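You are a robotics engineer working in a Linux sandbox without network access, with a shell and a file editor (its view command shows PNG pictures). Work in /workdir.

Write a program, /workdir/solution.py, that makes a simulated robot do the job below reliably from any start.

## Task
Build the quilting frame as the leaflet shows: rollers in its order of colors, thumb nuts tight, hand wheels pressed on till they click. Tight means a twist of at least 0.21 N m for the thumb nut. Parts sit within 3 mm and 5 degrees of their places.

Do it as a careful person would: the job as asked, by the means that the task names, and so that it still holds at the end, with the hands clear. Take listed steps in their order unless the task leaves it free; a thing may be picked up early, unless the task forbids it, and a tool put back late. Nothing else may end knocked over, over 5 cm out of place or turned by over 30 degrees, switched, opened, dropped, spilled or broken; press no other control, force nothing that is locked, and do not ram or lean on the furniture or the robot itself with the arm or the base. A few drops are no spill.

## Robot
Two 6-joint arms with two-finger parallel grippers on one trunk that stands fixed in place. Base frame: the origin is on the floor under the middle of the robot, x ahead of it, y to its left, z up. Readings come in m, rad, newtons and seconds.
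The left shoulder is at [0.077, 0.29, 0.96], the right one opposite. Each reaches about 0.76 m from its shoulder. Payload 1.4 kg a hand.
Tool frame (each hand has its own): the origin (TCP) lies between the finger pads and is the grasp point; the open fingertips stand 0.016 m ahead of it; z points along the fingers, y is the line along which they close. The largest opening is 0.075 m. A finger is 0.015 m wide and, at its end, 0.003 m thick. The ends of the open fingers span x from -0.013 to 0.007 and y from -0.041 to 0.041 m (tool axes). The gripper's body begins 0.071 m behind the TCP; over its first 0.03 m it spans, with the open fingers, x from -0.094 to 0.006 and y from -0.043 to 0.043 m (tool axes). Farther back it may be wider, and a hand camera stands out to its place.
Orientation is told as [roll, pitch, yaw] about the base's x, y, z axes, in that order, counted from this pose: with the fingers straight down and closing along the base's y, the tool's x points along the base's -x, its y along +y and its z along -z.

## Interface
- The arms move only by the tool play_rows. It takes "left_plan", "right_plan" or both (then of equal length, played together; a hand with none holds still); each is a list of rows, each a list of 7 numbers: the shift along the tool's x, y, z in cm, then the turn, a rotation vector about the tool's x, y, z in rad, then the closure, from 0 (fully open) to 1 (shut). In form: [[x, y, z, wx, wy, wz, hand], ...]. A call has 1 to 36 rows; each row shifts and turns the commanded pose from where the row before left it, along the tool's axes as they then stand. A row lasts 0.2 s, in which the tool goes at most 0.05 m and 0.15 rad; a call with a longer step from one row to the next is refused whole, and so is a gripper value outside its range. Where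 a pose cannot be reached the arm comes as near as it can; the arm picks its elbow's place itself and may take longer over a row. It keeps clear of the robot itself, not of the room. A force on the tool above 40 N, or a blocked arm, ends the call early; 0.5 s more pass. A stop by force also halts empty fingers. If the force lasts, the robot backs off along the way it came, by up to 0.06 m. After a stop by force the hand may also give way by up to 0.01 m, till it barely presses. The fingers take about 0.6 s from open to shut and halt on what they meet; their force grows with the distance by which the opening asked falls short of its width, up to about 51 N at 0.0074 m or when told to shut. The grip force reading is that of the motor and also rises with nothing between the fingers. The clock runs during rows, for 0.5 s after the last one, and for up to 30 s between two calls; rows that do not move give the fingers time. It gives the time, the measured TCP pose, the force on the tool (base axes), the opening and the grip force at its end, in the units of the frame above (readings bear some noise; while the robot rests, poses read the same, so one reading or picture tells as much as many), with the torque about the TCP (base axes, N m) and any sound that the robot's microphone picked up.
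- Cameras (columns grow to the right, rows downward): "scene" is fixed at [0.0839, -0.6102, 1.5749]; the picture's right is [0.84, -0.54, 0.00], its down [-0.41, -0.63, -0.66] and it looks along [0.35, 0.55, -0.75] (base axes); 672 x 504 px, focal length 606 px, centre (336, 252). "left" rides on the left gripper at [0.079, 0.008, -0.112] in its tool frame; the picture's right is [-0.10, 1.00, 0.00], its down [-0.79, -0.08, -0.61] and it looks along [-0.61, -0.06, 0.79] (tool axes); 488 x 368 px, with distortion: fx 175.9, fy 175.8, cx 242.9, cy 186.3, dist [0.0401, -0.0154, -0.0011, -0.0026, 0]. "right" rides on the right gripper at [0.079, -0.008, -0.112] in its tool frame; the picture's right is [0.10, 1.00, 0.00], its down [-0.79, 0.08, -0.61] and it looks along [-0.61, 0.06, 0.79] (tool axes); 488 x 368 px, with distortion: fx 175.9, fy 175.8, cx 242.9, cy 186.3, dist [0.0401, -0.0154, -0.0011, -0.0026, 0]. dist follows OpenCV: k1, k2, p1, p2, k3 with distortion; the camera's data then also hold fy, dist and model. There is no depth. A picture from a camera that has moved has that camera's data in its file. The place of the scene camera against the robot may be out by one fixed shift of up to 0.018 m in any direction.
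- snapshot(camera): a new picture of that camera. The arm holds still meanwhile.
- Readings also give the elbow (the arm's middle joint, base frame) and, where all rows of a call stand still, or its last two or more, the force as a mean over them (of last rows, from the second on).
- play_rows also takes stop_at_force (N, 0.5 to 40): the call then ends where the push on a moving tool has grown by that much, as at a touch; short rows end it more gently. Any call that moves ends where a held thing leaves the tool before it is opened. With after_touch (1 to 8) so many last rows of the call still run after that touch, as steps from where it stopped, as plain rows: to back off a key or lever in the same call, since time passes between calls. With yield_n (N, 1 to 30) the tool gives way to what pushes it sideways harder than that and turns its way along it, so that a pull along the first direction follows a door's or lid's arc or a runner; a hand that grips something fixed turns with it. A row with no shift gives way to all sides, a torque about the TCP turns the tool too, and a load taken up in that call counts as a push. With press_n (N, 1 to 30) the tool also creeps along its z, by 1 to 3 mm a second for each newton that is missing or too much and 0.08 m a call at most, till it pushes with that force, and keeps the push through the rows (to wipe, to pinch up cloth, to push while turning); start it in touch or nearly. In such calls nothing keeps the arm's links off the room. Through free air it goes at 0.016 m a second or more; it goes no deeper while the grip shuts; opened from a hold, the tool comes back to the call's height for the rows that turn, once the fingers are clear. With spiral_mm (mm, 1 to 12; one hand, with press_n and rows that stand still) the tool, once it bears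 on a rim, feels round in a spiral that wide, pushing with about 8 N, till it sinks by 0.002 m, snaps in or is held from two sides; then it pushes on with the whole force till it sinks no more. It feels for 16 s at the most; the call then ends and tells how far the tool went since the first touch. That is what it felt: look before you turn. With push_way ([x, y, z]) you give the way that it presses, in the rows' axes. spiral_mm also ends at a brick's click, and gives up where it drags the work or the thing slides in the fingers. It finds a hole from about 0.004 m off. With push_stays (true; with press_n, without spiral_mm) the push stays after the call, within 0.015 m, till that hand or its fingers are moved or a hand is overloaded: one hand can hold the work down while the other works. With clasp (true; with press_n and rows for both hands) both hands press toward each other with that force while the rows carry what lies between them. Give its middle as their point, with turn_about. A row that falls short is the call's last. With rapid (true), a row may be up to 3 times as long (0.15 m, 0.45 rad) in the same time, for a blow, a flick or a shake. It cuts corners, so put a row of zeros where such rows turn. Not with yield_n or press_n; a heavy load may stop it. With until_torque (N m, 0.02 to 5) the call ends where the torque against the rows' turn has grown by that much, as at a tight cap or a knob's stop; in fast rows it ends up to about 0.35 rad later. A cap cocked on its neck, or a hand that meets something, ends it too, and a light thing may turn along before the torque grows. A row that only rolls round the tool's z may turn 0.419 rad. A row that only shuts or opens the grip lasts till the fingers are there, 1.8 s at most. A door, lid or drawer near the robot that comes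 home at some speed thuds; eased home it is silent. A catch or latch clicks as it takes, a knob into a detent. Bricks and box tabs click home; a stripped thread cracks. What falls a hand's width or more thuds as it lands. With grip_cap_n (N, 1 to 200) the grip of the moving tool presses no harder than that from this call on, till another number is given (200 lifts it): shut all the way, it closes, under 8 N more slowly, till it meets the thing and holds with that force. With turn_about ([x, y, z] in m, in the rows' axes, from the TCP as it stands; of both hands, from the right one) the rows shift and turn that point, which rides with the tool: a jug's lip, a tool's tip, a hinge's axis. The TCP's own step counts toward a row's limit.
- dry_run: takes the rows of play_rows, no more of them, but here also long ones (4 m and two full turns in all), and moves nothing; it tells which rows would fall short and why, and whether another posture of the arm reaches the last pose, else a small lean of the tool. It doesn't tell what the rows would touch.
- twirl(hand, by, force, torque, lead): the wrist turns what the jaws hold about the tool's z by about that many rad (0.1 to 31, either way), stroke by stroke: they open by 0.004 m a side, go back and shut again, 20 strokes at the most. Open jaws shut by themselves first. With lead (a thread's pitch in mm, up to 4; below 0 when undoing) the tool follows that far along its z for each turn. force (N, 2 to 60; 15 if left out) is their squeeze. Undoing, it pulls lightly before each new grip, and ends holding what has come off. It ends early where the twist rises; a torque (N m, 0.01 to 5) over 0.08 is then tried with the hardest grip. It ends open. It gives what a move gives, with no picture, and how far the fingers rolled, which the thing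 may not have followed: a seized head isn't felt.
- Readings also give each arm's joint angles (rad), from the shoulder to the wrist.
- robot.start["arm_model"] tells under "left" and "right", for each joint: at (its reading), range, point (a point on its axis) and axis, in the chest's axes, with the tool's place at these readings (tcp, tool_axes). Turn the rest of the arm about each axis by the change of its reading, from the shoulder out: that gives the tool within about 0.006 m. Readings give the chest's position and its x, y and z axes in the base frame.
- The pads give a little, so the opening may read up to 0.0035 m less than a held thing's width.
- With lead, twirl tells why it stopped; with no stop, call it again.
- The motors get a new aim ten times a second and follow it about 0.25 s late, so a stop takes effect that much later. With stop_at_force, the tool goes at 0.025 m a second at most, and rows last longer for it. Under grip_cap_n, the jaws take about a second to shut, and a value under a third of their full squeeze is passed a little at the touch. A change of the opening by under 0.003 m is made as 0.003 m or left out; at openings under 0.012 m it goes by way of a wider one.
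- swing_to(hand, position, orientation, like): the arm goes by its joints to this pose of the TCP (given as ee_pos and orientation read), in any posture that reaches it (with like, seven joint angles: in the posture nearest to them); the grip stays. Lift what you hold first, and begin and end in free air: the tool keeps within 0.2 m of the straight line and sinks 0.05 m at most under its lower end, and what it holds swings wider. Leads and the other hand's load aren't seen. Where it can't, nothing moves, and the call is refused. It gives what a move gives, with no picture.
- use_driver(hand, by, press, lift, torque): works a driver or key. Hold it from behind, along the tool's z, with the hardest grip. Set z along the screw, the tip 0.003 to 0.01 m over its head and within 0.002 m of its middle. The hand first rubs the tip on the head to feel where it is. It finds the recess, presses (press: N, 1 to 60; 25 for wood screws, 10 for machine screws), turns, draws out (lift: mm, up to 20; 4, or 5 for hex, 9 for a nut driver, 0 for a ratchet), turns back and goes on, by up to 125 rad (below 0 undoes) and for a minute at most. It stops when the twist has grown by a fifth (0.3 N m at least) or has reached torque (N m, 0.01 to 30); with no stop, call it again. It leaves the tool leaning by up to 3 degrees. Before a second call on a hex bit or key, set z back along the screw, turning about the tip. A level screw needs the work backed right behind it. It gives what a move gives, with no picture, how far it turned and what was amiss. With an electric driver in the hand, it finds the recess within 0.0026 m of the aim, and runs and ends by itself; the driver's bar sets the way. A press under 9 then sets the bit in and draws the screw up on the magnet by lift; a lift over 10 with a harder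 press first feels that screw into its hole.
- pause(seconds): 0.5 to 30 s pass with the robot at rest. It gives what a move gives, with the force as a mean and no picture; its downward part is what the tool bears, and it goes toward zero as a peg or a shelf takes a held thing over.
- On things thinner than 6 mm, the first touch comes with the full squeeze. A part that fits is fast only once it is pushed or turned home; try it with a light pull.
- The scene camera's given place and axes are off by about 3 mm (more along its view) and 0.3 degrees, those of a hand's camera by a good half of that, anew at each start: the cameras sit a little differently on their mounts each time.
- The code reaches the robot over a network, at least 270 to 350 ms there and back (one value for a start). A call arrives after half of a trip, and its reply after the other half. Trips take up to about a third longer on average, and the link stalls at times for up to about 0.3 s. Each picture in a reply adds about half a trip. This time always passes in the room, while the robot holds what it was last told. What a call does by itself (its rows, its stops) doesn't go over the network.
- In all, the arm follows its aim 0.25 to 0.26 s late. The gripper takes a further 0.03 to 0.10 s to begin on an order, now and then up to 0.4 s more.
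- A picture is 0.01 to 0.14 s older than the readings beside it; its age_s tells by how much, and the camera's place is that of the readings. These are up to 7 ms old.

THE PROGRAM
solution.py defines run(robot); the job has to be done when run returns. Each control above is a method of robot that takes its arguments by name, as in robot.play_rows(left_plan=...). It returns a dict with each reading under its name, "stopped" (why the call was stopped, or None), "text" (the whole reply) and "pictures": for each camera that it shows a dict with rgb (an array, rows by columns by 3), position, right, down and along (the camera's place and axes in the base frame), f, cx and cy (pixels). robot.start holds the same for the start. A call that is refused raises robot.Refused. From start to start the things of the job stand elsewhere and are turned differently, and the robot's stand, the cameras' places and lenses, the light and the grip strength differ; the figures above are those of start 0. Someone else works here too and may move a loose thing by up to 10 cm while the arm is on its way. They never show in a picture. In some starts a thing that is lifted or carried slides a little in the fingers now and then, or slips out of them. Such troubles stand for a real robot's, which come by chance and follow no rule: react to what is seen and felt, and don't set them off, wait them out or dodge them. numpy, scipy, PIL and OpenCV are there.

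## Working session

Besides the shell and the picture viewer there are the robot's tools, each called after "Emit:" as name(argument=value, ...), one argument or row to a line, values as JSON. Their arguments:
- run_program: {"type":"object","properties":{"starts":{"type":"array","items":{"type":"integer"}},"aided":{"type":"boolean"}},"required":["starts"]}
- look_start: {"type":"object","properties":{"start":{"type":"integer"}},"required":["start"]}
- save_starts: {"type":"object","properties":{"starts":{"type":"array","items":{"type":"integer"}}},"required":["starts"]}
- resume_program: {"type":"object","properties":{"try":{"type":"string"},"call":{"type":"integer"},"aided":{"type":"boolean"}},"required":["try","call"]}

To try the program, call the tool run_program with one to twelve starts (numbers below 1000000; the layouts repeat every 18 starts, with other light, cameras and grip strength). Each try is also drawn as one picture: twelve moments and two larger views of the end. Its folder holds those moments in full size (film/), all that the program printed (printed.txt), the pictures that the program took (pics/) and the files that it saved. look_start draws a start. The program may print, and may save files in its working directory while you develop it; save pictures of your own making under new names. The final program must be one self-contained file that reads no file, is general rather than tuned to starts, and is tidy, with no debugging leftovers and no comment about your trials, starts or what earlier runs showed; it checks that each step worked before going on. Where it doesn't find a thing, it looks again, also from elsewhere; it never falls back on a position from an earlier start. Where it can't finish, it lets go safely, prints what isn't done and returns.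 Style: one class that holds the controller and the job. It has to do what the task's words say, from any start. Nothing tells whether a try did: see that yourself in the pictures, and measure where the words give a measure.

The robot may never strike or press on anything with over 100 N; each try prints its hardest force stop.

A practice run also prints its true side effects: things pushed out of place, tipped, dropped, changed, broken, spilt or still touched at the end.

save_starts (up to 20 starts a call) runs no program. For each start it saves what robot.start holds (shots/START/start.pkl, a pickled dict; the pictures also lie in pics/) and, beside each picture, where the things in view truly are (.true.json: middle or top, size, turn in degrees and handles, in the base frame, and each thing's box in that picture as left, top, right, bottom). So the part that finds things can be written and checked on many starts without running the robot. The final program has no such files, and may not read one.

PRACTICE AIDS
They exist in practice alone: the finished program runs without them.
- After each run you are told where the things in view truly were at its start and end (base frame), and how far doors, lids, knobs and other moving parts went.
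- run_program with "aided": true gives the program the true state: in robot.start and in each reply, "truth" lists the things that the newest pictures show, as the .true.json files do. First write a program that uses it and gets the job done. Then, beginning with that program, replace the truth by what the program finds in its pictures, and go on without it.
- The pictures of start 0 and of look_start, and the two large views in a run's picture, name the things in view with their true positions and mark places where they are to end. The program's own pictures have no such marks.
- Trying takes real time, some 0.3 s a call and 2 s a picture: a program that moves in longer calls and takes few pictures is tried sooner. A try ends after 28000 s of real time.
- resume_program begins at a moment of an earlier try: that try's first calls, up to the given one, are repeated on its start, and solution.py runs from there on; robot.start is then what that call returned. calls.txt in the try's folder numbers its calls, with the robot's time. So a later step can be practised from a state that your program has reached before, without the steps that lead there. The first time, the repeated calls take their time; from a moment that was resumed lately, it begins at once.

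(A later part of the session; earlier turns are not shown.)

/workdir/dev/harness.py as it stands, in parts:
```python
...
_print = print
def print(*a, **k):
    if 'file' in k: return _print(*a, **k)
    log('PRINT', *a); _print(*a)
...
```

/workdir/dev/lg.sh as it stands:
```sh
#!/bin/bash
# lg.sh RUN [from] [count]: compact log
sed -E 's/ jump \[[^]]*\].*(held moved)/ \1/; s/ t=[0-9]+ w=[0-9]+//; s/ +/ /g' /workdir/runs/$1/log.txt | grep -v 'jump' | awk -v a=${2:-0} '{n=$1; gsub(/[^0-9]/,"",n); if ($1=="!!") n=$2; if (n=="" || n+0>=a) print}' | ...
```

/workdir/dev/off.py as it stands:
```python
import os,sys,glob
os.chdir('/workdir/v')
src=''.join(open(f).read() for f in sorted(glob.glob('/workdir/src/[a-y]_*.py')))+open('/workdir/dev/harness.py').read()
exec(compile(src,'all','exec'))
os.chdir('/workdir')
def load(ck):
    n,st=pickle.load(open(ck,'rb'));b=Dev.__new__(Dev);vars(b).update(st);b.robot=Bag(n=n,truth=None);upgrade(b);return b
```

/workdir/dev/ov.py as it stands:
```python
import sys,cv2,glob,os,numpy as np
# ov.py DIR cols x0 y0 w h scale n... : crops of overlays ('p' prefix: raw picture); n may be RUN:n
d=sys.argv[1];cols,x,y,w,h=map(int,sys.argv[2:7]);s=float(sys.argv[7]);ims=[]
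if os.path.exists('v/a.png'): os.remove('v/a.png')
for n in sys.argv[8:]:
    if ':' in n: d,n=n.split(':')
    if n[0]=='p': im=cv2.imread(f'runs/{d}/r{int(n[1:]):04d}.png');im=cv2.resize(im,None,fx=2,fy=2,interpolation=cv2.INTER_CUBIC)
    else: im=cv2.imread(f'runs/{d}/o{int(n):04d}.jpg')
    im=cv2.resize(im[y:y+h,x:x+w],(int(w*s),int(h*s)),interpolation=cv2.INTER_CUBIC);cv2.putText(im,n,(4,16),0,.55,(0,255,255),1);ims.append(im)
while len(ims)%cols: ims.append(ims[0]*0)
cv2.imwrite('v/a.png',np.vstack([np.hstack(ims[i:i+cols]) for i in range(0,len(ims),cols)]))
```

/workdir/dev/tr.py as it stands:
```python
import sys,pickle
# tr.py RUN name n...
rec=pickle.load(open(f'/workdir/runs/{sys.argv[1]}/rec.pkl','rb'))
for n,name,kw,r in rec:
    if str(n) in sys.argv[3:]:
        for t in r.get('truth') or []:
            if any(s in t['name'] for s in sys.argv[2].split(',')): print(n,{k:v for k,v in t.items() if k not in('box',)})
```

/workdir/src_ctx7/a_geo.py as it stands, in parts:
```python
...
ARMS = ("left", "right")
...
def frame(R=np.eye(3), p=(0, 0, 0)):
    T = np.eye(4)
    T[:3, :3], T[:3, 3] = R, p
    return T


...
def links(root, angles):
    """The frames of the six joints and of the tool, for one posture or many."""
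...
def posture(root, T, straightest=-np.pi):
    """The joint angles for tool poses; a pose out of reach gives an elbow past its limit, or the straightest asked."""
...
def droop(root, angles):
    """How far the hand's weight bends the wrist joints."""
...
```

```bash
cd /workdir && python3 dev/ov.py 028_start57 2 0 0 976 736 0.7 91 94 116 154; dev/lg.sh 028_start57 140 30 200; python3 dev/tr.py 028_start57 cheek,rail,base 94 116 150 154
```

```text
CK None
PRINT Mishap: the fingers do not get down beside the cheek.
PRINT Mishap: the fingers do not get down beside the cheek.
PRINT Mishap: the fingers do not get down beside the cheek.
PRINT Mishap: the right hand was stopped: stopped in row 15 (right hand): the force on the tool passed its limit at 51 N (the readings are from after the stop); the commanded pose is now the measured 
[140] FIND rail (array([0.553, 0.009, 0.757]), array([0. , 0.006, 1. ])) ['0.80/0.98', '0.65/0.84', '0.44/0.52', '0.37/0.48']
[140] truth rail belief-true [ 7.9 -7.8 -1.2] yaw 3.4 [0.545, 0.017, 0.765] -86.0 0 [0.758, 0.772]
[140] TAKE rail [0.553 0.009 0.757] left merit 0.49 [-4.226 0. 20.459] w 20 tilt 25
[144] steer l err [-1.9 2.7 -2.7 0.4 0.5 0.1] F [-7.7, 5.0, 0.6] z 49.6
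[146] steer l err [-1.7 1.9 0.3 0.3 0.5 -0. ] F [-7.5, 4.7, 0.9] z 45.2
[147] steer l err [-2.8 2.8 -1.9 0.3 0.5 -0. ] F [4.3, -2.1, 5.7] z 35.4
[148] jaws [('l', 0, 0.0192, 53.4)]
[150] look 150 left held moved [ 0.327 1.028 0.062 0.015 -0.047 -0.088]
[150] truth rail belief-true [ 7.7 -7.1 -0.4] yaw 3.4 [0.545, 0.019, 0.873] -87.0 0 [0.866, 0.88]
[150] GOT rail
[150] SETDOWN [ 0.5 -0.313 0.74 ] [0. 0. 1.] [0. 0. 1.]
 !! 151 play_rows stopped in row 15 (left hand): the force on the tool passed its limit at 40 N (the readings are from after the stop); the commanded pose is now the measured one {}
PRINT Mishap: an arm was stopped on its way: stopped in row 15 (left hand): the force on the tool passed its limit at 40 N (the readings are from after the stop); the commanded pose is now the measure
[151] SETDOWN [ 0.5 -0.313 0.74 ] [0. 0. 1.] [0. 0. 1.]
 !! 152 play_rows stopped in row 9 (left hand): the force on the tool passed its limit at 42 N (the readings are from after the stop); the commanded pose is now the measured one {}
PRINT Mishap: an arm was stopped on its way: stopped in row 9 (left hand): the force on the tool passed its limit at 42 N (the readings are from after the stop); the commanded pose is now the measured
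[152] SETDOWN [ 0.5 -0.313 0.74 ] [0. 0. 1.] [0. 0. 1.]
[155] look 154 left held moved [0. 0. 0. 0. 0. 0.]
[155] look 155 scene held moved [0. 0. 0. 0. 0. 0.]
[155] look 154 left held moved [0. 0. 0. 0. 0. 0.]
[155] look 155 scene held moved [0. 0. 0. 0. 0. 0.]
[155] look 155 scene held moved [0. 0. 0. 0. 0. 0.]
[155] look 154 left held moved [0. 0. 0. 0. 0. 0.]
[155] HELD rail [(-36.4, array([0., 0., 0., 0., 0., 0.])), (-31.5, array([0., 0., 0., 0., 0., 0.])), (-33.0, array([0., 0., 0., 0., 0., 0.]))]
[155] look 154 left held moved [0. 0. 0. 0. 0. 0.]
94 {'name': 'frame base', 'centre': [0.549, 0.003, 0.792], 'size': [0.25, 0.225, 0.105], 'yaw': -91.0, 'tilt': 0, 'foot_top_z': [0.74, 0.845]}
94 {'name': 'side cheek', 'centre': [0.498, -0.218, 0.75], 'size': [0.02, 0.216, 0.055], 'yaw': -91.0, 'tilt': 90, 'foot_top_z': [0.74, 0.76]}
94 {'name': 'cap rail', 'centre': [0.554, -0.317, 0.747], 'size': [0.02, 0.216, 0.014], 'yaw': -89.0, 'tilt': 0, 'foot_top_z': [0.74, 0.754]}
94 {'name': 'side cheek', 'centre': [0.551, 0.104, 0.785], 'size': [0.02, 0.216, 0.055], 'yaw': -91.0, 'tilt': 0, 'foot_top_z': [0.758, 0.813]}
94 {'name': 'cap rail', 'centre': [0.571, -0.368, 0.747], 'size': [0.02, 0.216, 0.014], 'yaw': -86.0, 'tilt': 0, 'foot_top_z': [0.74, 0.754]}
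116 {'name': 'frame base', 'centre': [0.549, 0.003, 0.792], 'size': [0.25, 0.225, 0.105], 'yaw': -91.0, 'tilt': 0, 'foot_top_z': [0.74, 0.845]}
116 {'name': 'side cheek', 'centre': [0.499, -0.224, 0.75], 'size': [0.02, 0.216, 0.055], 'yaw': -93.0, 'tilt': 90, 'foot_top_z': [0.74, 0.76]}
116 {'name': 'cap rail', 'centre': [0.554, -0.317, 0.747], 'size': [0.02, 0.216, 0.014], 'yaw': -89.0, 'tilt': 0, 'foot_top_z': [0.74, 0.754]}
116 {'name': 'side cheek', 'centre': [0.551, 0.104, 0.785], 'size': [0.02, 0.216, 0.055], 'yaw': -91.0, 'tilt': 0, 'foot_top_z': [0.758, 0.813]}
116 {'name': 'cap rail', 'centre': [0.571, -0.368, 0.747], 'size': [0.02, 0.216, 0.014], 'yaw': -86.0, 'tilt': 0, 'foot_top_z': [0.74, 0.754]}
150 {'name': 'frame base', 'centre': [0.549, 0.003, 0.792], 'size': [0.25, 0.225, 0.105], 'yaw': -91.0, 'tilt': 0, 'foot_top_z': [0.74, 0.845]}
150 {'name': 'side cheek', 'centre': [0.499, -0.224, 0.75], 'size': [0.02, 0.216, 0.055], 'yaw': -93.0, 'tilt': 90, 'foot_top_z': [0.74, 0.76]}
150 {'name': 'cap rail', 'centre': [0.545, 0.019, 0.873], 'size': [0.02, 0.216, 0.014], 'yaw': -87.0, 'tilt': 0, 'foot_top_z': [0.866, 0.88]}
150 {'name': 'side cheek', 'centre': [0.551, 0.104, 0.785], 'size': [0.02, 0.216, 0.055], 'yaw': -91.0, 'tilt': 0, 'foot_top_z': [0.758, 0.813]}
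150 {'name': 'cap rail', 'centre': [0.571, -0.368, 0.747], 'size': [0.02, 0.216, 0.014], 'yaw': -86.0, 'tilt': 0, 'foot_top_z': [0.74, 0.754]}
154 {'name': 'frame base', 'centre': [0.539, -0.007, 0.793], 'size': [0.25, 0.225, 0.105], 'yaw': -94.0, 'tilt': 0, 'foot_top_z': [0.74, 0.845]}
154 {'name': 'side cheek', 'centre': [0.499, -0.224, 0.75], 'size': [0.02, 0.216, 0.055], 'yaw': -93.0, 'tilt': 90, 'foot_top_z': [0.74, 0.76]}
154 {'name': 'cap rail', 'centre': [0.46, -0.087, 0.768], 'size': [0.02, 0.216, 0.014], 'yaw': -90.0, 'tilt': 15, 'foot_top_z': [0.757, 0.779]}
154 {'name': 'side cheek', 'centre': [0.546, 0.093, 0.786], 'size': [0.02, 0.216, 0.055], 'yaw': -94.0, 'tilt': 0, 'foot_top_z': [0.758, 0.813]}
154 {'name': 'cap rail', 'centre': [0.571, -0.368, 0.747], 'size': [0.02, 0.216, 0.014], 'yaw': -86.0, 'tilt': 0, 'foot_top_z': [0.74, 0.754]}
```

View /workdir/v/a.png

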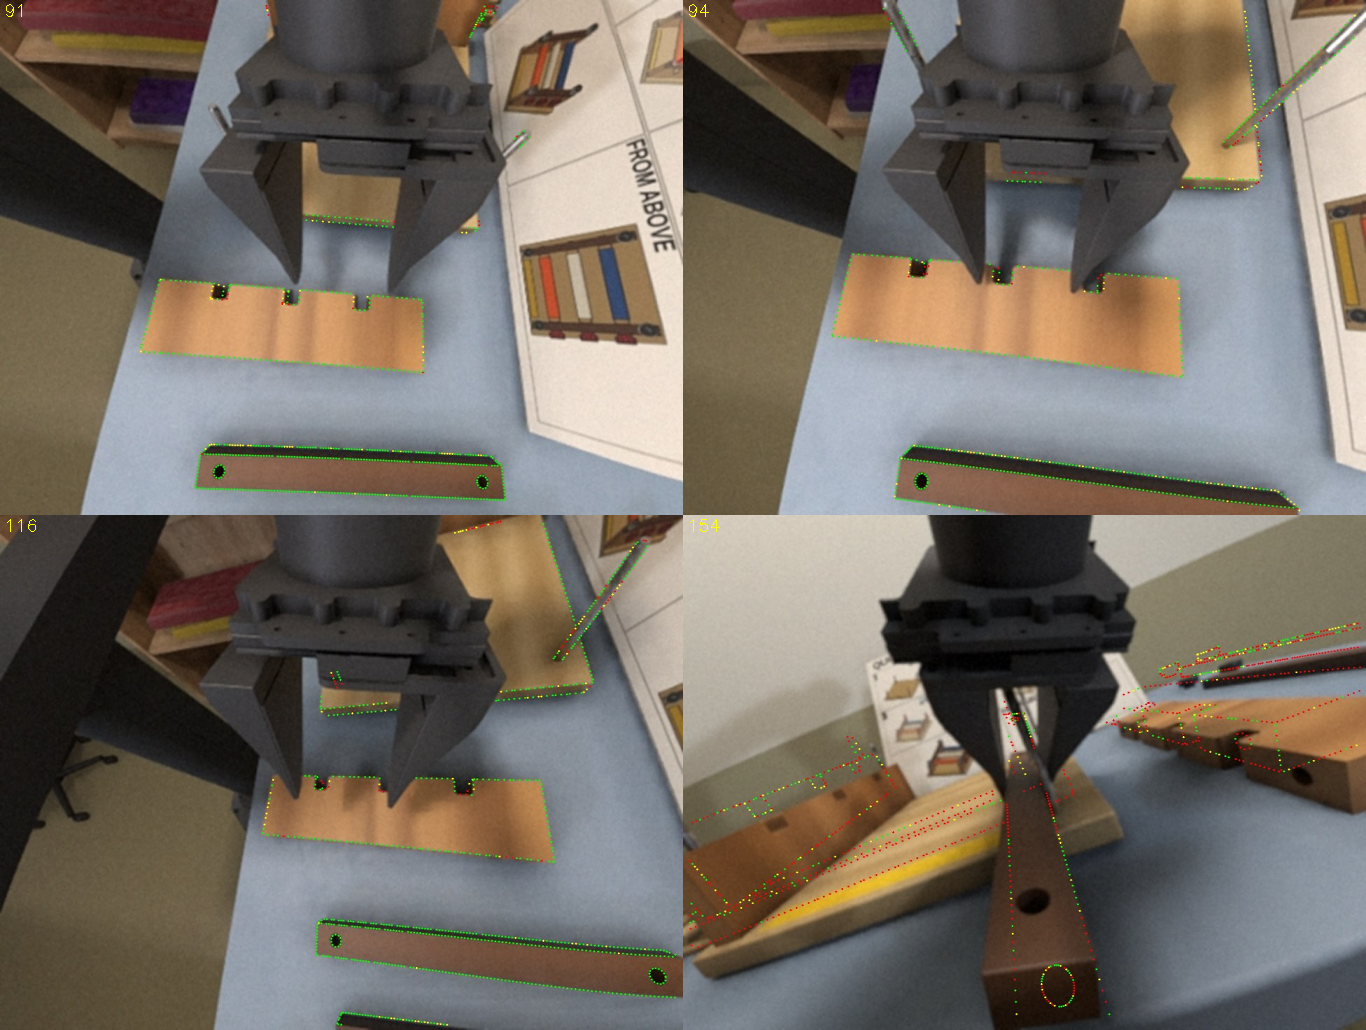

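```bash
cd /workdir && python3 - <<'E'
import pickle,numpy as np
np.set_printoptions(precision=3,suppress=True,linewidth=200)
rec=pickle.load(open('runs/028_start57/rec.pkl','rb'))
for n,name,kw,r in rec:
    if (88<=n<=97 or 112<=n<=118) and name=='play_rows':
        p=r.get('plant')
        print(n,[(k,len(v)) for k,v in kw.items() if 'plan' in k], r['right_ee_pos'],r['right_orientation'], 'cmd',p['right'][0],'ang',p['right'][1], [ (k,v) for k,v in r.items() if 'reach' in k or 'short' in k])
        extra=[k for k in r if not k.startswith(('left_','right_')) and k not in ('t','truth','plant','text','stopped','chest position','chest axes')]
        if extra: print('   ',{k:r[k] for k in extra})
E
```

```text
88 [('right_plan', 7)] [0.5287, -0.216, 0.8107] [0.045, -0.155, -0.038] cmd [ 0.154  0.951 -0.482 -0.628  0.015 -0.189] ang [ 0.155  0.951 -0.477 -0.636  0.015 -0.191] []
    {"right joints allow a turn about the tool's z of": [1.92, -2.269]}
90 [('right_plan', 24)] [0.5365, -0.174, 0.8287] [-0.124, 0.335, 1.48] cmd [ 0.447  1.221 -0.939 -0.151 -0.359  1.052] ang [ 0.448  1.224 -0.96  -0.199 -0.351  1.041] []
    {"right joints allow a turn about the tool's z of": [0.175, -0.873]}
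92 [('right_plan', 3)] [0.5096, -0.1853, 0.7901] [-0.005, 0.398, 1.527] cmd [ 0.452  1.267 -0.861 -0.27  -0.357  1.052] ang [ 0.451  1.243 -0.82  -0.231 -0.351  1.042] []
    {"right joints allow a turn about the tool's z of": [0.524, -0.873]}
93 [('right_plan', 7)] [0.5113, -0.1854, 0.7786] [-0.009, 0.4, 1.538] cmd [ 0.453  1.284 -0.856 -0.302 -0.366  1.064] ang [ 0.452  1.257 -0.801 -0.27  -0.356  1.054] []
    {"right joints allow a turn about the tool's z of": [0.698, -0.873]}
95 [('right_plan', 8)] [0.5131, -0.1879, 0.7734] [-0.019, 0.42, 1.539] cmd [ 0.454  1.297 -0.839 -0.331 -0.371  1.064] ang [ 0.452  1.272 -0.8   -0.285 -0.379  1.055] []
    {"right joints allow a turn about the tool's z of": [0.698, -0.873]}
96 [('right_plan', 9)] [0.5135, -0.1914, 0.7708] [-0.026, 0.453, 1.546] cmd [ 0.454  1.317 -0.838 -0.357 -0.355  1.064] ang [ 0.455  1.282 -0.794 -0.291 -0.412  1.056] []
    {"right joints allow a turn about the tool's z of": [0.698, -0.873]}
97 [('right_plan', 9)] [0.5288, -0.1839, 0.8324] [-0.1, 0.414, 1.515] cmd [ 0.454  1.201 -0.913 -0.108 -0.406  1.057] ang [ 0.454  1.208 -0.912 -0.178 -0.409  1.057] []
    {"right joints allow a turn about the tool's z of": [0.0, -0.873]}
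113 [('right_plan', 9)] [0.4936, -0.2078, 0.7911] [0.103, 0.307, 1.524] cmd [ 0.407  1.247 -0.77  -0.404 -0.297  1.053] ang [ 0.383  1.158 -0.684 -0.247 -0.232  1.098] []
    {"right joints allow a turn about the tool's z of": [3.316, -0.873]}
114 [('right_plan', 8)] [0.4919, -0.2048, 0.7785] [0.096, 0.306, 1.527] cmd [ 0.412  1.272 -0.771 -0.431 -0.303  1.049] ang [ 0.391  1.164 -0.645 -0.297 -0.234  1.095] []
    {"right joints allow a turn about the tool's z of": [3.142, -0.873]}
115 [('right_plan', 27)] [0.4779, -0.2162, 0.8295] [0.173, 0.283, 1.548] cmd [ 0.365  1.067 -0.66  -0.135 -0.191  1.132] ang [ 0.365  1.067 -0.66  -0.135 -0.191  1.132] [('right hand out of reach, approached as far as the arm can', 'row 4 (row 4: joint 4 at its end (1 is at the shoulder); short by 0.026 m and 0.0 rad)')]
    {'right hand out of reach, approached as far as the arm can': 'row 4 (row 4: joint 4 at its end (1 is at the shoulder); short by 0.026 m and 0.0 rad)', "right joints allow a turn about the tool's z of": [0.0, -0.873]}
117 [('right_plan', 31)] [0.3876, -0.2714, 0.766] [-0.058, -0.579, 0.249] cmd [ 0.09   0.337  0.95  -1.868  0.029  0.133] ang [ 0.09   0.337  0.95  -1.868  0.029  0.133] []
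    {"right joints allow a turn about the tool's z of": [2.269, -1.92], 'stops so far': '1, the hardest at 51 N', 'stopped in row 15 (right hand)': 'the force on the tool passed its limit at 51 N (the readings are from after the stop); the commanded pose is now the measured one'}
118 [('right_plan', 8)] [0.3861, -0.2715, 0.836] [-0.059, -0.583, 0.249] cmd [ 0.09   0.077  0.863 -1.52   0.029  0.133] ang [ 0.091  0.07   0.873 -1.528  0.028  0.132] []
    {"right joints allow a turn about the tool's z of": [2.269, -1.92], 'stops so far': '1, the hardest at 51 N'}
```

```bash
cd /workdir && cat > dev/m1.py <<'E'
import pickle,numpy as np,glob,collections
np.set_printoptions(precision=2,suppress=True,linewidth=200)
rows=[];oor=[]
for d in sorted(glob.glob('runs/02[3-8]*/rec.pkl')):
    rec=pickle.load(open(d,'rb'))
    for n,name,kw,r in rec:
        if name!='play_rows' or 'plant' not in r: continue
        for a in ('left','right'):
            if a+'_plan' in kw:
                k=[v for k,v in r.items() if k.startswith(a+' hand out of reach')]
                if k: oor.append((d[5:16],n,a,r['plant'][a][1],k[0][:130]))
                elif not r['stopped']: rows.append((d[5:16],n,a,r['plant'][a][0],r['plant'][a][1]))
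print(len(rows))
for o in oor: print(*o)
C=np.array([r[3] for r in rows]);A=np.array([r[4] for r in rows])
m=(C[:,3]>-0.3)
for r in [r for r,k in zip(rows,m) if k][:60]: print(r[0],r[1],r[2],r[3],r[4]-r[3])
E
python3 dev/m1.py
```

```text
10859
023_start1/ 398 right [ 1.51  0.25  0.17 -0.42  0.03 -0.36] row 27 (row 27: the arm would meet the robot's body; short by 0.005 m and 0.017 rad)
023_start1/ 399 right [ 1.57  0.25  0.17 -0.43  0.03 -0.37] row 3 (row 3: the arm would meet the robot's body; short by 0.013 m and 0.035 rad)
023_start1/ 401 right [ 1.57  0.26  0.17 -0.43  0.03 -0.37] row 1 (row 1: the arm would meet the robot's body; short by 0.044 m and 0.105 rad)
023_start1/ 403 right [ 1.57  0.25  0.17 -0.43  0.03 -0.36] row 1 (row 1: the arm would meet the robot's body; short by 0.004 m and 0.122 rad)
023_start1/ 406 right [ 1.57  0.25  0.17 -0.43  0.03 -0.36] row 1 (row 1: the arm would meet the robot's body; short by 0.04 m and 0.14 rad)
023_start1/ 409 right [ 0.85 -0.34  0.81 -0.54 -0.04 -0.23] row 4 (row 4: the arm would meet the robot's body; short by 0.037 m and 0.087 rad)
023_start1/ 411 right [ 0.07  1.   -1.11 -0.07  0.09  0.36] row 11 (row 11: joint 4 at its end (1 is at the shoulder); short by 0.008 m and 0.0 rad)
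023_start1/ 438 right [ 1.57  0.26  0.17 -0.43  0.03 -0.37] row 26 (row 26: the arm would meet the robot's body; short by 0.004 m and 0.017 rad)
023_start1/ 440 right [ 1.57  0.26  0.17 -0.43  0.03 -0.37] row 1 (row 1: the arm would meet the robot's body; short by 0.041 m and 0.105 rad)
023_start1/ 442 right [ 1.57  0.26  0.17 -0.43  0.03 -0.37] row 1 (row 1: the arm would meet the robot's body; short by 0.004 m and 0.122 rad)
023_start1/ 445 right [ 1.57  0.26  0.17 -0.43  0.03 -0.37] row 1 (row 1: the arm would meet the robot's body; short by 0.04 m and 0.14 rad)
023_start1/ 448 right [ 1.11 -0.51  0.95 -0.49 -0.08 -0.79] row 5 (row 5: the arm would meet the robot's body; short by 0.012 m and 0.035 rad)
023_start1/ 450 right [ 0.27  1.06 -1.19 -0.02  0.03  0.15] row 11 (row 11: joint 4 at its end (1 is at the shoulder); short by 0.006 m and 0.0 rad)
023_start3/ 619 left [-0.25  1.21 -1.07 -0.6  -0.76 -0.97] row 1 (row 1: the arm can't take that pose from this posture; short by 0.0 m and 0.052 rad)
028_start57 98 right [ 0.45  1.18 -0.86 -0.17 -0.41  1.06] row 2 (row 2: joint 4 at its end (1 is at the shoulder); short by 0.006 m and 0.035 rad)
028_start57 99 right [ 0.45  1.17 -0.84 -0.16 -0.41  1.06] row 1 (row 1: joint 4 at its end (1 is at the shoulder); short by 0.005 m and 0.017 rad)
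028_start57 106 right [ 0.44  1.3  -1.01 -0.2  -0.36  1.02] row 5 (row 5: joint 4 at its end (1 is at the shoulder); short by 0.014 m and 0.0 rad)
028_start57 107 right [ 0.44  1.26 -0.96 -0.19 -0.36  1.02] row 1 (row 1: joint 4 at its end (1 is at the shoulder); short by 0.008 m and 0.017 rad)
028_start57 108 right [ 0.44  1.25 -0.95 -0.19 -0.36  1.02] row 1 (row 1: joint 4 at its end (1 is at the shoulder); short by 0.019 m and 0.035 rad)
028_start57 115 right [ 0.36  1.07 -0.66 -0.14 -0.19  1.13] row 4 (row 4: joint 4 at its end (1 is at the shoulder); short by 0.026 m and 0.0 rad)
028_start57 191 left [-0.97  1.24 -1.16 -0.15  0.31  1.  ] row 5 (row 5: joint 4 at its end (1 is at the shoulder); short by 0.013 m and 0.0 rad)
028_start58 449 left [ 0.1   0.98 -0.83 -0.05  0.63 -0.66] row 5 (row 5: joint 4 at its end (1 is at the shoulder); short by 0.012 m and 0.017 rad)
028_start58 451 left [ 0.1   0.98 -0.83 -0.05  0.63 -0.66] row 1 (row 1: joint 4 at its end (1 is at the shoulder); short by 0.004 m and 0.105 rad)
028_start58 453 left [ 0.1   0.98 -0.83 -0.05  0.63 -0.64] row 1 (row 1: joint 4 at its end (1 is at the shoulder); short by 0.004 m and 0.105 rad)
028_start58 455 left [-0.21 -0.11  0.5  -0.77  0.05  2.04] row 23 (row 23: joint 6 at its end (1 is at the shoulder); short by 0.004 m and 0.122 rad)
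028_start58 457 left [ 0.23  1.03 -1.16 -0.03  0.48  1.14] row 8 (row 8: joint 4 at its end (1 is at the shoulder); short by 0.009 m and 0.017 rad)
028_start58 459 left [-0.06 -0.34  0.87 -0.75  0.04  0.15] row 26 (row 26: the arm would meet the robot's body; short by 0.01 m and 0.035 rad)
028_start60 173 left [-0.1   0.89 -0.54 -0.05 -0.27  0.73] row 17 (row 17: joint 4 at its end (1 is at the shoulder); short by 0.005 m and 0.052 rad)
023_start1/ 451 right [ 0.27  1.06 -1.19 -0.02  0.03  0.15] [ 0.   -0.01  0.02  0.    0.   -0.  ]
023_start1/ 463 right [-0.13  0.84 -0.68 -0.28 -0.06 -0.5 ] [ 0.01  0.    0.01 -0.02  0.02  0.01]
023_start5/ 270 right [ 0.4   0.87 -0.62 -0.3   0.01 -0.54] [ 0.   -0.01 -0.    0.01 -0.01  0.  ]
023_start6/ 345 left [-0.06  0.82 -0.64 -0.29 -0.11 -0.57] [ 0.   -0.01  0.01 -0.01 -0.    0.01]
023_start6/ 351 right [-0.15  0.91 -0.8  -0.18 -0.01  0.01] [ 0.   -0.   -0.    0.01  0.   -0.  ]
023_start6/ 353 right [ 0.15  0.93 -0.82 -0.17  0.04  0.3 ] [-0.   -0.    0.   -0.   -0.01 -0.01]
023_start6/ 449 right [-0.16  0.94 -0.84 -0.16  0.04  0.28] [ 0.   -0.01 -0.    0.   -0.01 -0.01]
023_start6/ 464 right [-0.16  0.93 -0.83 -0.16  0.04  0.28] [-0.   -0.02  0.03 -0.   -0.01 -0.01]
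023_start6/ 484 right [-0.15  0.92 -0.81 -0.18 -0.01  0.01] [ 0.   -0.01 -0.    0.01  0.   -0.  ]
023_start6/ 499 right [-0.16  0.93 -0.83 -0.16  0.03  0.28] [ 0.   -0.01  0.02 -0.01 -0.01 -0.01]
023_start6/ 519 right [-0.16  0.93 -0.83 -0.16  0.04  0.28] [ 0.    0.   -0.01  0.   -0.01 -0.  ]
023_start6/ 528 left [-0.06  0.83 -0.65 -0.28 -0.11 -0.57] [ 0.   -0.01  0.01 -0.   -0.    0.01]
024_start0/ 113 left [-0.66  1.   -0.76 -0.3   0.21  1.87] [ 0.   -0.01 -0.    0.01 -0.01 -0.01]
024_start0/ 130 left [-0.68  1.05 -0.87 -0.22  0.26  1.87] [-0.    0.    0.01 -0.01 -0.    0.  ]
024_start0/ 262 right [-0.01  1.09 -0.8  -0.26 -0.02  0.1 ] [-0.   -0.   -0.01  0.01 -0.01 -0.01]
024_start0/ 270 right [-0.    1.09 -0.78 -0.27 -0.02  0.11] [ 0.    0.    0.01 -0.01 -0.   -0.  ]
024_start0/ 272 right [ 0.36  0.91 -0.68 -0.21 -0.02 -0.46] [ 0.    0.01 -0.    0.01  0.    0.01]
024_start0/ 274 right [ 0.36  0.89 -0.61 -0.27 -0.04 -0.48] [-0.    0.01 -0.01  0.01  0.01  0.01]
024_start0/ 275 right [ 0.36  0.89 -0.6  -0.29 -0.04 -0.48] [ 0.   -0.    0.01 -0.    0.01  0.01]
024_start0/ 277 right [ 0.36  0.9  -0.6  -0.29 -0.04 -0.48] [-0.   -0.   -0.01  0.    0.01  0.01]
024_start0/ 290 right [ 0.36  0.9  -0.65 -0.23 -0.04 -0.46] [-0.   -0.    0.01 -0.01  0.   -0.  ]
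024_start13 113 left [-0.59  1.   -0.77 -0.2   0.2   1.89] [ 0.    0.01 -0.02  0.01 -0.01 -0.01]
024_start13 115 left [-0.59  1.01 -0.74 -0.24  0.2   1.9 ] [-0.    0.   -0.02  0.02 -0.01 -0.01]
024_start13 116 left [-0.59  1.   -0.72 -0.26  0.2   1.9 ] [ 0.    0.01 -0.01  0.01 -0.01 -0.01]
024_start13 118 left [-0.59  1.   -0.7  -0.26  0.2   1.9 ] [ 0.    0.   -0.    0.   -0.01 -0.01]
024_start13 119 left [-0.59  0.99 -0.69 -0.29  0.2   1.9 ] [-0.    0.01 -0.01  0.01 -0.01 -0.01]
024_start13 130 left [-0.61  1.02 -0.82 -0.15  0.25  1.92] [ 0.    0.01 -0.01  0.   -0.   -0.  ]
024_start13 383 left [-0.49  0.82 -0.58 -0.28 -0.01  0.  ] [-0.   -0.    0.01 -0.01 -0.   -0.  ]
024_start14 419 left [ 0.09  1.08 -0.78 -0.23  0.26  2.05] [ 0.    0.01 -0.01 -0.   -0.    0.  ]
024_start14 440 right [-0.14  0.92 -0.8  -0.16 -0.08 -0.28] [ 0.   -0.   -0.    0.    0.01  0.01]
024_start14 455 right [-0.15  0.92 -0.81 -0.16 -0.03 -0.01] [-0.   -0.   -0.01  0.01  0.01  0.  ]
024_start14 457 right [ 0.16  0.94 -0.85 -0.15 -0.03  0.01] [ 0.    0.   -0.01  0.    0.    0.  ]
024_start14 475 right [-0.16  0.91 -0.79 -0.17 -0.04 -0.01] [ 0.   -0.01  0.   -0.    0.   -0.  ]
024_start14 477 right [ 0.15  0.93 -0.83 -0.16 -0.02  0.01] [ 0.   -0.01  0.   -0.    0.   -0.  ]
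024_start14 490 right [-0.14  0.92 -0.82 -0.15 -0.08 -0.28] [ 0.   -0.02  0.02 -0.01  0.01  0.01]
024_start14 492 right [ 0.15  0.93 -0.83 -0.15 -0.02  0.01] [ 0.   -0.01  0.01 -0.01 -0.01 -0.01]
024_start14 510 right [-0.17  0.91 -0.8  -0.17  0.01  0.26] [ 0.   -0.01  0.01 -0.01 -0.01 -0.01]
024_start14 512 right [ 0.16  0.93 -0.82 -0.16 -0.02  0.01] [-0.    0.    0.   -0.01  0.01  0.01]
024_start14 525 right [-0.14  0.92 -0.81 -0.15 -0.08 -0.28] [-0.   -0.   -0.01  0.01  0.01  0.01]
024_start8/ 676 right [ 0.24  1.12 -1.06 -0.29  0.74  1.29] [ 0.01  0.1  -0.2   0.13  0.    0.04]
026_start0/ 1278 left [-0.06  0.93 -0.39 -0.2   0.18 -0.58] [ 0.   -0.01  0.01  0.   -0.01  0.01]
026_start0/ 1279 left [-0.06  0.93 -0.39 -0.2   0.18 -0.58] [ 0.   -0.01  0.01 -0.   -0.01  0.01]
026_start0/ 1287 left [-0.06  0.93 -0.38 -0.21  0.18 -0.58] [ 0.    0.01 -0.   -0.01  0.   -0.  ]
026_start0/ 1295 left [-0.15  0.97 -0.37 -0.27 -0.23  0.66] [-0.    0.01 -0.   -0.    0.   -0.  ]
027_start37 252 right [-0.14  1.22 -1.14 -0.11  0.08  0.24] [-0.    0.03 -0.07  0.03  0.   -0.  ]
027_start37 253 right [-0.14  1.22 -1.14 -0.11  0.08  0.24] [ 0.   -0.01  0.03 -0.01 -0.   -0.  ]
027_start41 89 right [ 0.38  1.06 -1.14 -0.13 -0.12 -0.33] [-0.   -0.    0.02 -0.04  0.   -0.  ]
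027_start41 90 right [ 0.38  1.06 -1.14 -0.13 -0.12 -0.33] [ 0.   -0.    0.03 -0.02 -0.   -0.  ]
027_start42 113 left [-0.66  0.98 -0.72 -0.28  0.3   1.94] [ 0.    0.   -0.01  0.01 -0.01 -0.01]
027_start42 115 left [-0.67  1.02 -0.75 -0.28  0.33  1.96] [ 0.   -0.   -0.    0.01 -0.01 -0.01]
027_start42 116 left [-0.67  1.01 -0.73 -0.3   0.32  1.96] [ 0.    0.   -0.01  0.01 -0.01 -0.01]
027_start42 130 left [-0.69  0.99 -0.77 -0.2   0.37  1.97] [ 0.    0.01 -0.01 -0.   -0.   -0.01]
027_start43 130 left [-0.72  0.98 -0.76 -0.28  0.35  1.93] [-0.   -0.    0.02 -0.01 -0.   -0.01]
027_start45 150 right [ 0.4   1.02 -1.14 -0.04 -0.15 -0.37] [ 0.   -0.01  0.02 -0.02  0.    0.  ]
027_start45 151 right [ 0.4   1.02 -1.14 -0.04 -0.15 -0.37] [-0.    0.02 -0.03 -0.01  0.   -0.  ]
027_start45 290 left [-0.07  0.85 -0.7  -0.28 -0.09 -0.53] [ 0.   -0.   -0.   -0.   -0.    0.01]
027_start51 113 left [-0.6   1.02 -0.76 -0.22  0.41  1.93] [ 0.   -0.01  0.02 -0.   -0.01 -0.02]
027_start51 115 left [-0.6   1.04 -0.75 -0.26  0.41  1.95] [-0.   -0.01  0.01  0.   -0.   -0.01]
027_start51 116 left [-0.6   1.04 -0.73 -0.27  0.41  1.95] [ 0.   -0.01  0.02 -0.01 -0.   -0.01]
027_start51 118 left [-0.6   1.04 -0.73 -0.27  0.41  1.95] [-0.   -0.    0.   -0.01 -0.   -0.  ]
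```

```bash
cd /workdir && python3 - <<'E'
import pickle,numpy as np
np.set_printoptions(precision=3,suppress=True,linewidth=200)
rec=pickle.load(open('runs/028_start57/rec.pkl','rb'))
exec(open('dev/off.py').read())
b=load('runs/028_start57/ck_k1.pkl'); arm=b.arms['right']
for n,name,kw,r in rec:
    if (86<=n<=100) and name=='play_rows':
        p=r.get('plant')
        print(n,r['right_joint angles'],p['right'][1],r['right_ft_force'],r['right_wrist_torque'], r["right joints allow a turn about the tool's z of"])
# integrate rows from the start to get the true command
C=None
for n,name,kw,r in rec:
    if name!='play_rows': continue
    b.reply=r
    if C is None: C=links(arm.foot,r['plant']['right'][0])[-1]; continue
    for row in kw.get('right_plan',[]):
        C=C@frame(Rotation.from_rotvec(row[3:6]).as_matrix(),np.array(row[:3])/100)
    if 80<=n<=100: print(n,'true cmd',posture(arm.foot,C),'believed',r['plant']['right'][0],'ang',r['plant']['right'][1])
E
```

```text
86 [0.155, 1.025, 0.0, 1.157, 0.798, 1.557, 0.19] [ 0.155  1.025 -0.415 -0.77   0.015 -0.19 ] [-3.5, 0.1, 1.9] [0.0, 0.16, -0.02] [1.92, -2.269]
87 [0.155, 1.025, 0.0, 1.157, 0.798, 1.557, 0.19] [ 0.155  1.025 -0.415 -0.771  0.015 -0.19 ] [-1.4, 0.2, 1.0] [-0.02, 0.06, -0.06] [1.92, -2.269]
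88 [0.155, 0.951, 0.0, 1.096, 0.935, 1.557, 0.19] [ 0.155  0.951 -0.477 -0.636  0.015 -0.191] [2.0, 0.7, -2.4] [0.03, -0.04, 0.0] [1.92, -2.269]
90 [0.447, 1.225, 0.0, 0.609, 1.374, 1.922, -1.04] [ 0.448  1.224 -0.96  -0.199 -0.351  1.041] [-8.7, -5.6, -1.0] [0.26, -0.38, -0.04] [0.175, -0.873]
92 [0.452, 1.243, 0.0, 0.754, 1.337, 1.923, -1.042] [ 0.451  1.243 -0.82  -0.231 -0.351  1.042] [0.1, -0.6, 2.2] [0.01, 0.07, -0.05] [0.524, -0.873]
93 [0.452, 1.257, 0.0, 0.77, 1.3, 1.927, -1.056] [ 0.452  1.257 -0.801 -0.27  -0.356  1.054] [-3.7, -1.9, 0.8] [0.03, 0.01, -0.05] [0.698, -0.873]
95 [0.452, 1.271, 0.0, 0.773, 1.285, 1.95, -1.056] [ 0.452  1.272 -0.8   -0.285 -0.379  1.055] [2.2, 1.8, 4.5] [0.07, -0.04, 0.03] [0.698, -0.873]
96 [0.456, 1.281, 0.0, 0.777, 1.279, 1.984, -1.056] [ 0.455  1.282 -0.794 -0.291 -0.412  1.056] [-6.6, -2.0, 9.9] [-0.06, -0.22, 0.08] [0.698, -0.873]
97 [0.454, 1.208, 0.0, 0.658, 1.395, 1.979, -1.058] [ 0.454  1.208 -0.912 -0.178 -0.409  1.057] [-4.3, -2.9, -3.7] [0.33, -0.71, -0.04] [0.0, -0.873]
98 [0.454, 1.183, 0.0, 0.709, 1.407, 1.977, -1.058] [ 0.453  1.183 -0.859 -0.167 -0.407  1.059] [-2.1, -2.8, -3.1] [0.34, -0.68, 0.0] [0.0, -0.873]
99 [0.452, 1.171, 0.0, 0.733, 1.414, 1.979, -1.058] [ 0.453  1.172 -0.841 -0.156 -0.408  1.058] [5.8, 3.0, -2.6] [0.32, -0.6, -0.03] [0.0, -0.873]
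81 true cmd [ 0.158  0.955 -0.418 -0.703  0.014 -0.203] believed [ 0.156  0.962 -0.426 -0.696  0.014 -0.199] ang [ 0.157  0.961 -0.432 -0.694  0.011 -0.21 ]
84 true cmd [ 0.157  0.997 -0.405 -0.755  0.014 -0.19 ] believed [ 0.155  1.005 -0.414 -0.75   0.015 -0.186] ang [ 0.156  0.999 -0.411 -0.754  0.011 -0.193]
85 true cmd [ 0.157  1.011 -0.401 -0.775  0.014 -0.19 ] believed [ 0.155  1.019 -0.409 -0.77   0.015 -0.186] ang [ 0.156  1.018 -0.421 -0.758  0.011 -0.193]
86 true cmd [ 0.157  1.019 -0.393 -0.788  0.014 -0.19 ] believed [ 0.155  1.027 -0.401 -0.784  0.015 -0.186] ang [ 0.155  1.025 -0.415 -0.77   0.015 -0.19 ]
87 true cmd [ 0.157  1.019 -0.393 -0.788  0.014 -0.19 ] believed [ 0.155  1.027 -0.401 -0.784  0.015 -0.186] ang [ 0.155  1.025 -0.415 -0.771  0.015 -0.19 ]
88 true cmd [ 0.156  0.943 -0.473 -0.634  0.013 -0.193] believed [ 0.154  0.951 -0.482 -0.628  0.015 -0.189] ang [ 0.155  0.951 -0.477 -0.636  0.015 -0.191]
90 true cmd [ 0.449  1.216 -0.935 -0.153 -0.36   1.047] believed [ 0.447  1.221 -0.939 -0.151 -0.359  1.052] ang [ 0.448  1.224 -0.96  -0.199 -0.351  1.041]
92 true cmd [ 0.452  1.241 -0.803 -0.249 -0.358  1.048] believed [ 0.452  1.267 -0.861 -0.27  -0.357  1.052] ang [ 0.451  1.243 -0.82  -0.231 -0.351  1.042]
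93 true cmd [ 0.453  1.254 -0.792 -0.284 -0.367  1.06 ] believed [ 0.453  1.284 -0.856 -0.302 -0.366  1.064] ang [ 0.452  1.257 -0.801 -0.27  -0.356  1.054]
95 true cmd [ 0.454  1.265 -0.77  -0.317 -0.372  1.06 ] believed [ 0.454  1.297 -0.839 -0.331 -0.371  1.064] ang [ 0.452  1.272 -0.8   -0.285 -0.379  1.055]
96 true cmd [ 0.454  1.282 -0.762 -0.346 -0.355  1.06 ] believed [ 0.454  1.317 -0.838 -0.357 -0.355  1.064] ang [ 0.455  1.282 -0.794 -0.291 -0.412  1.056]
97 true cmd [ 0.454  1.191 -0.888 -0.07  -0.406  1.053] believed [ 0.454  1.201 -0.913 -0.108 -0.406  1.057] ang [ 0.454  1.208 -0.912 -0.178 -0.409  1.057]
98 true cmd [ 0.454  1.184 -0.877  0.004 -0.412  1.051] believed [ 0.453  1.183 -0.859 -0.167 -0.407  1.059] ang [ 0.453  1.183 -0.859 -0.167 -0.407  1.059]
99 true cmd [ 0.452  1.251 -1.017  0.093 -0.368  1.042] believed [ 0.453  1.172 -0.841 -0.156 -0.408  1.058] ang [ 0.453  1.172 -0.841 -0.156 -0.408  1.058]
```

```bash
cd /workdir && python3 - <<'E'
exec(open('dev/off.py').read())
for d in sorted(glob.glob('runs/02[78]*')):
    f=sorted(glob.glob(d+'/ck_k*.pkl'))
    if not f: continue
    b=load(f[-1]); _print(d[5:], *[(b.arms[a].joints.T).round(3) for a in ARMS], [round(-0.0+droop(b.arms['right'].foot,np.array([.45,1.2,-.9,-.18,-.4,1.05]))[k],3) for k in (3,4)])
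E
python3 - <<'E'
import pickle
s=pickle.load(open('/workdir/shots/0/start.pkl','rb'))
print([j['range'] for j in s['arm_model']['right']['joints']] if 'joints' in s['arm_model']['right'] else s['arm_model']['right'])
E
```

```text
027_start37 [-0.     0.019 -0.002  0.047 -0.007 -0.036] [ 0.006  0.003  0.006 -0.034 -0.028 -0.051] [-0.001, 0.003]
027_start39 [-0.002  0.023 -0.004  0.041  0.018 -0.048] [ 0.001  0.013 -0.002  0.073 -0.024  0.01 ] [-0.001, 0.003]
027_start40 [-0.002  0.017  0.008 -0.049  0.021  0.015] [ 0.003  0.018 -0.003 -0.046 -0.021  0.019] [-0.001, 0.003]
027_start41 [-0.001  0.014 -0.    -0.041  0.021  0.014] [ 0.001  0.003  0.002  0.048  0.006 -0.013] [-0.001, 0.003]
027_start42 [-0.001  0.006  0.007 -0.044  0.013  0.031] [ 0.001  0.009 -0.008 -0.096  0.009 -0.038] [-0.001, 0.003]
027_start43 [ 0.     0.005  0.004  0.002 -0.041  0.073] [ 0.004  0.007  0.     0.061 -0.033 -0.004] [-0.001, 0.003]
027_start45 [ 0.001  0.006 -0.    -0.025  0.001 -0.006] [ 0.     0.    -0.003  0.025  0.017 -0.005] [-0.001, 0.003]
027_start51 [-0.     0.018 -0.016 -0.086  0.008 -0.068] [ 0.002  0.018 -0.002  0.058 -0.002 -0.003] [-0.001, 0.003]
027_start52 [-0.     0.01  -0.005 -0.031 -0.015  0.008] [ 0.004  0.012  0.002  0.06  -0.038 -0.005] [-0.001, 0.003]
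027_start53 [ 0.002  0.011 -0.002 -0.021 -0.019  0.084] [-0.004  0.016  0.004  0.05   0.033 -0.009] [-0.001, 0.003]
028_start54 [-0.003  0.001  0.002 -0.053  0.026 -0.028] [-0.004  0.013 -0.001 -0.034  0.026 -0.036] [-0.001, 0.003]
028_start55 [-0.     0.014  0.005  0.041 -0.005 -0.031] [ 0.006  0.008  0.01  -0.038 -0.026 -0.051] [-0.001, 0.003]
028_start56 [ 0.     0.008 -0.005  0.006  0.011  0.032] [-0.006  0.016  0.018 -0.001  0.052 -0.042] [-0.001, 0.003]
028_start57 [-0.004  0.026 -0.004  0.04   0.019 -0.04 ] [ 0.004  0.012  0.004  0.073 -0.021  0.008] [-0.001, 0.003]
028_start58 [-0.002  0.007  0.003 -0.036  0.022  0.016] [ 0.003  0.017  0.    -0.047 -0.021  0.018] [-0.001, 0.003]
028_start59 [-0.004  0.021  0.002 -0.043  0.022  0.013] [-0.001  0.002  0.001  0.049  0.004 -0.012] [-0.001, 0.003]
028_start60 [-0.002 -0.002  0.005 -0.044  0.013  0.023] [-0.003  0.01  -0.008 -0.098  0.009 -0.036] [-0.001, 0.003]
028_start61 [-0.     0.016 -0.003 -0.    -0.039  0.074] [ 0.001  0.01  -0.001  0.062 -0.035 -0.005] [-0.001, 0.003]
028_start62 [-0.005  0.011 -0.002 -0.024  0.026 -0.004] [ 0.003  0.02  -0.003  0.018 -0.036 -0.032] [-0.001, 0.003]
028_start63 [ 0.     0.016 -0.002 -0.03   0.001 -0.006] [ 0.001  0.003  0.002  0.019  0.015 -0.005] [-0.001, 0.003]
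028_start64 [-0.001  0.008  0.003  0.056 -0.002  0.017] [-0.006 -0.002  0.005  0.067  0.03  -0.039] [-0.001, 0.003]
028_start66 [-0.002  0.021 -0.     0.079  0.007  0.021] [ 0.002  0.004  0.007 -0.005 -0.037  0.033] [-0.001, 0.003]
{'at': [0.71471, 0.18518, 0.0, 1.54147, 1.40639, 1.56416, 0.70599], 'range': [[-2.58309, 3.01942], [-1.53589, 2.05949], [0.0, 0.0], [0.03491, 3.05433], [-1.53589, 1.53589], [0.03491, 3.10669], [-2.05949, 2.05949]], 'point': [[0.06, -0.3, -0.0409], [0.0751, -0.2869, 0.0], [0.0751, -0.2869, 0.0], [0.1118, -0.255, 0.2595], [0.3016, -0.0903, 0.2807], [0.332, -0.064, 0.2071], [0.3022, -0.0895, 0.1714]], 'axis': [[0.0, 0.0, 1.0], [-0.6554, 0.7552, 0.0], [0.0, 0.0, 0.0], [-0.6554, 0.7552, 0.0], [-0.6554, 0.7552, 0.0], [-0.7552, -0.6554, -0.0086], [0.0022, 0.0106, -0.9999]], 'slides': [False, False, False, False, False, False, False], 'tcp': [0.2585, -0.0885, 0.0404], 'tool_axes': [[-1.0, -0.0088, -0.0023], [-0.0088, 0.9999, 0.0106], [0.0022, 0.0106, -0.9999]]}
```

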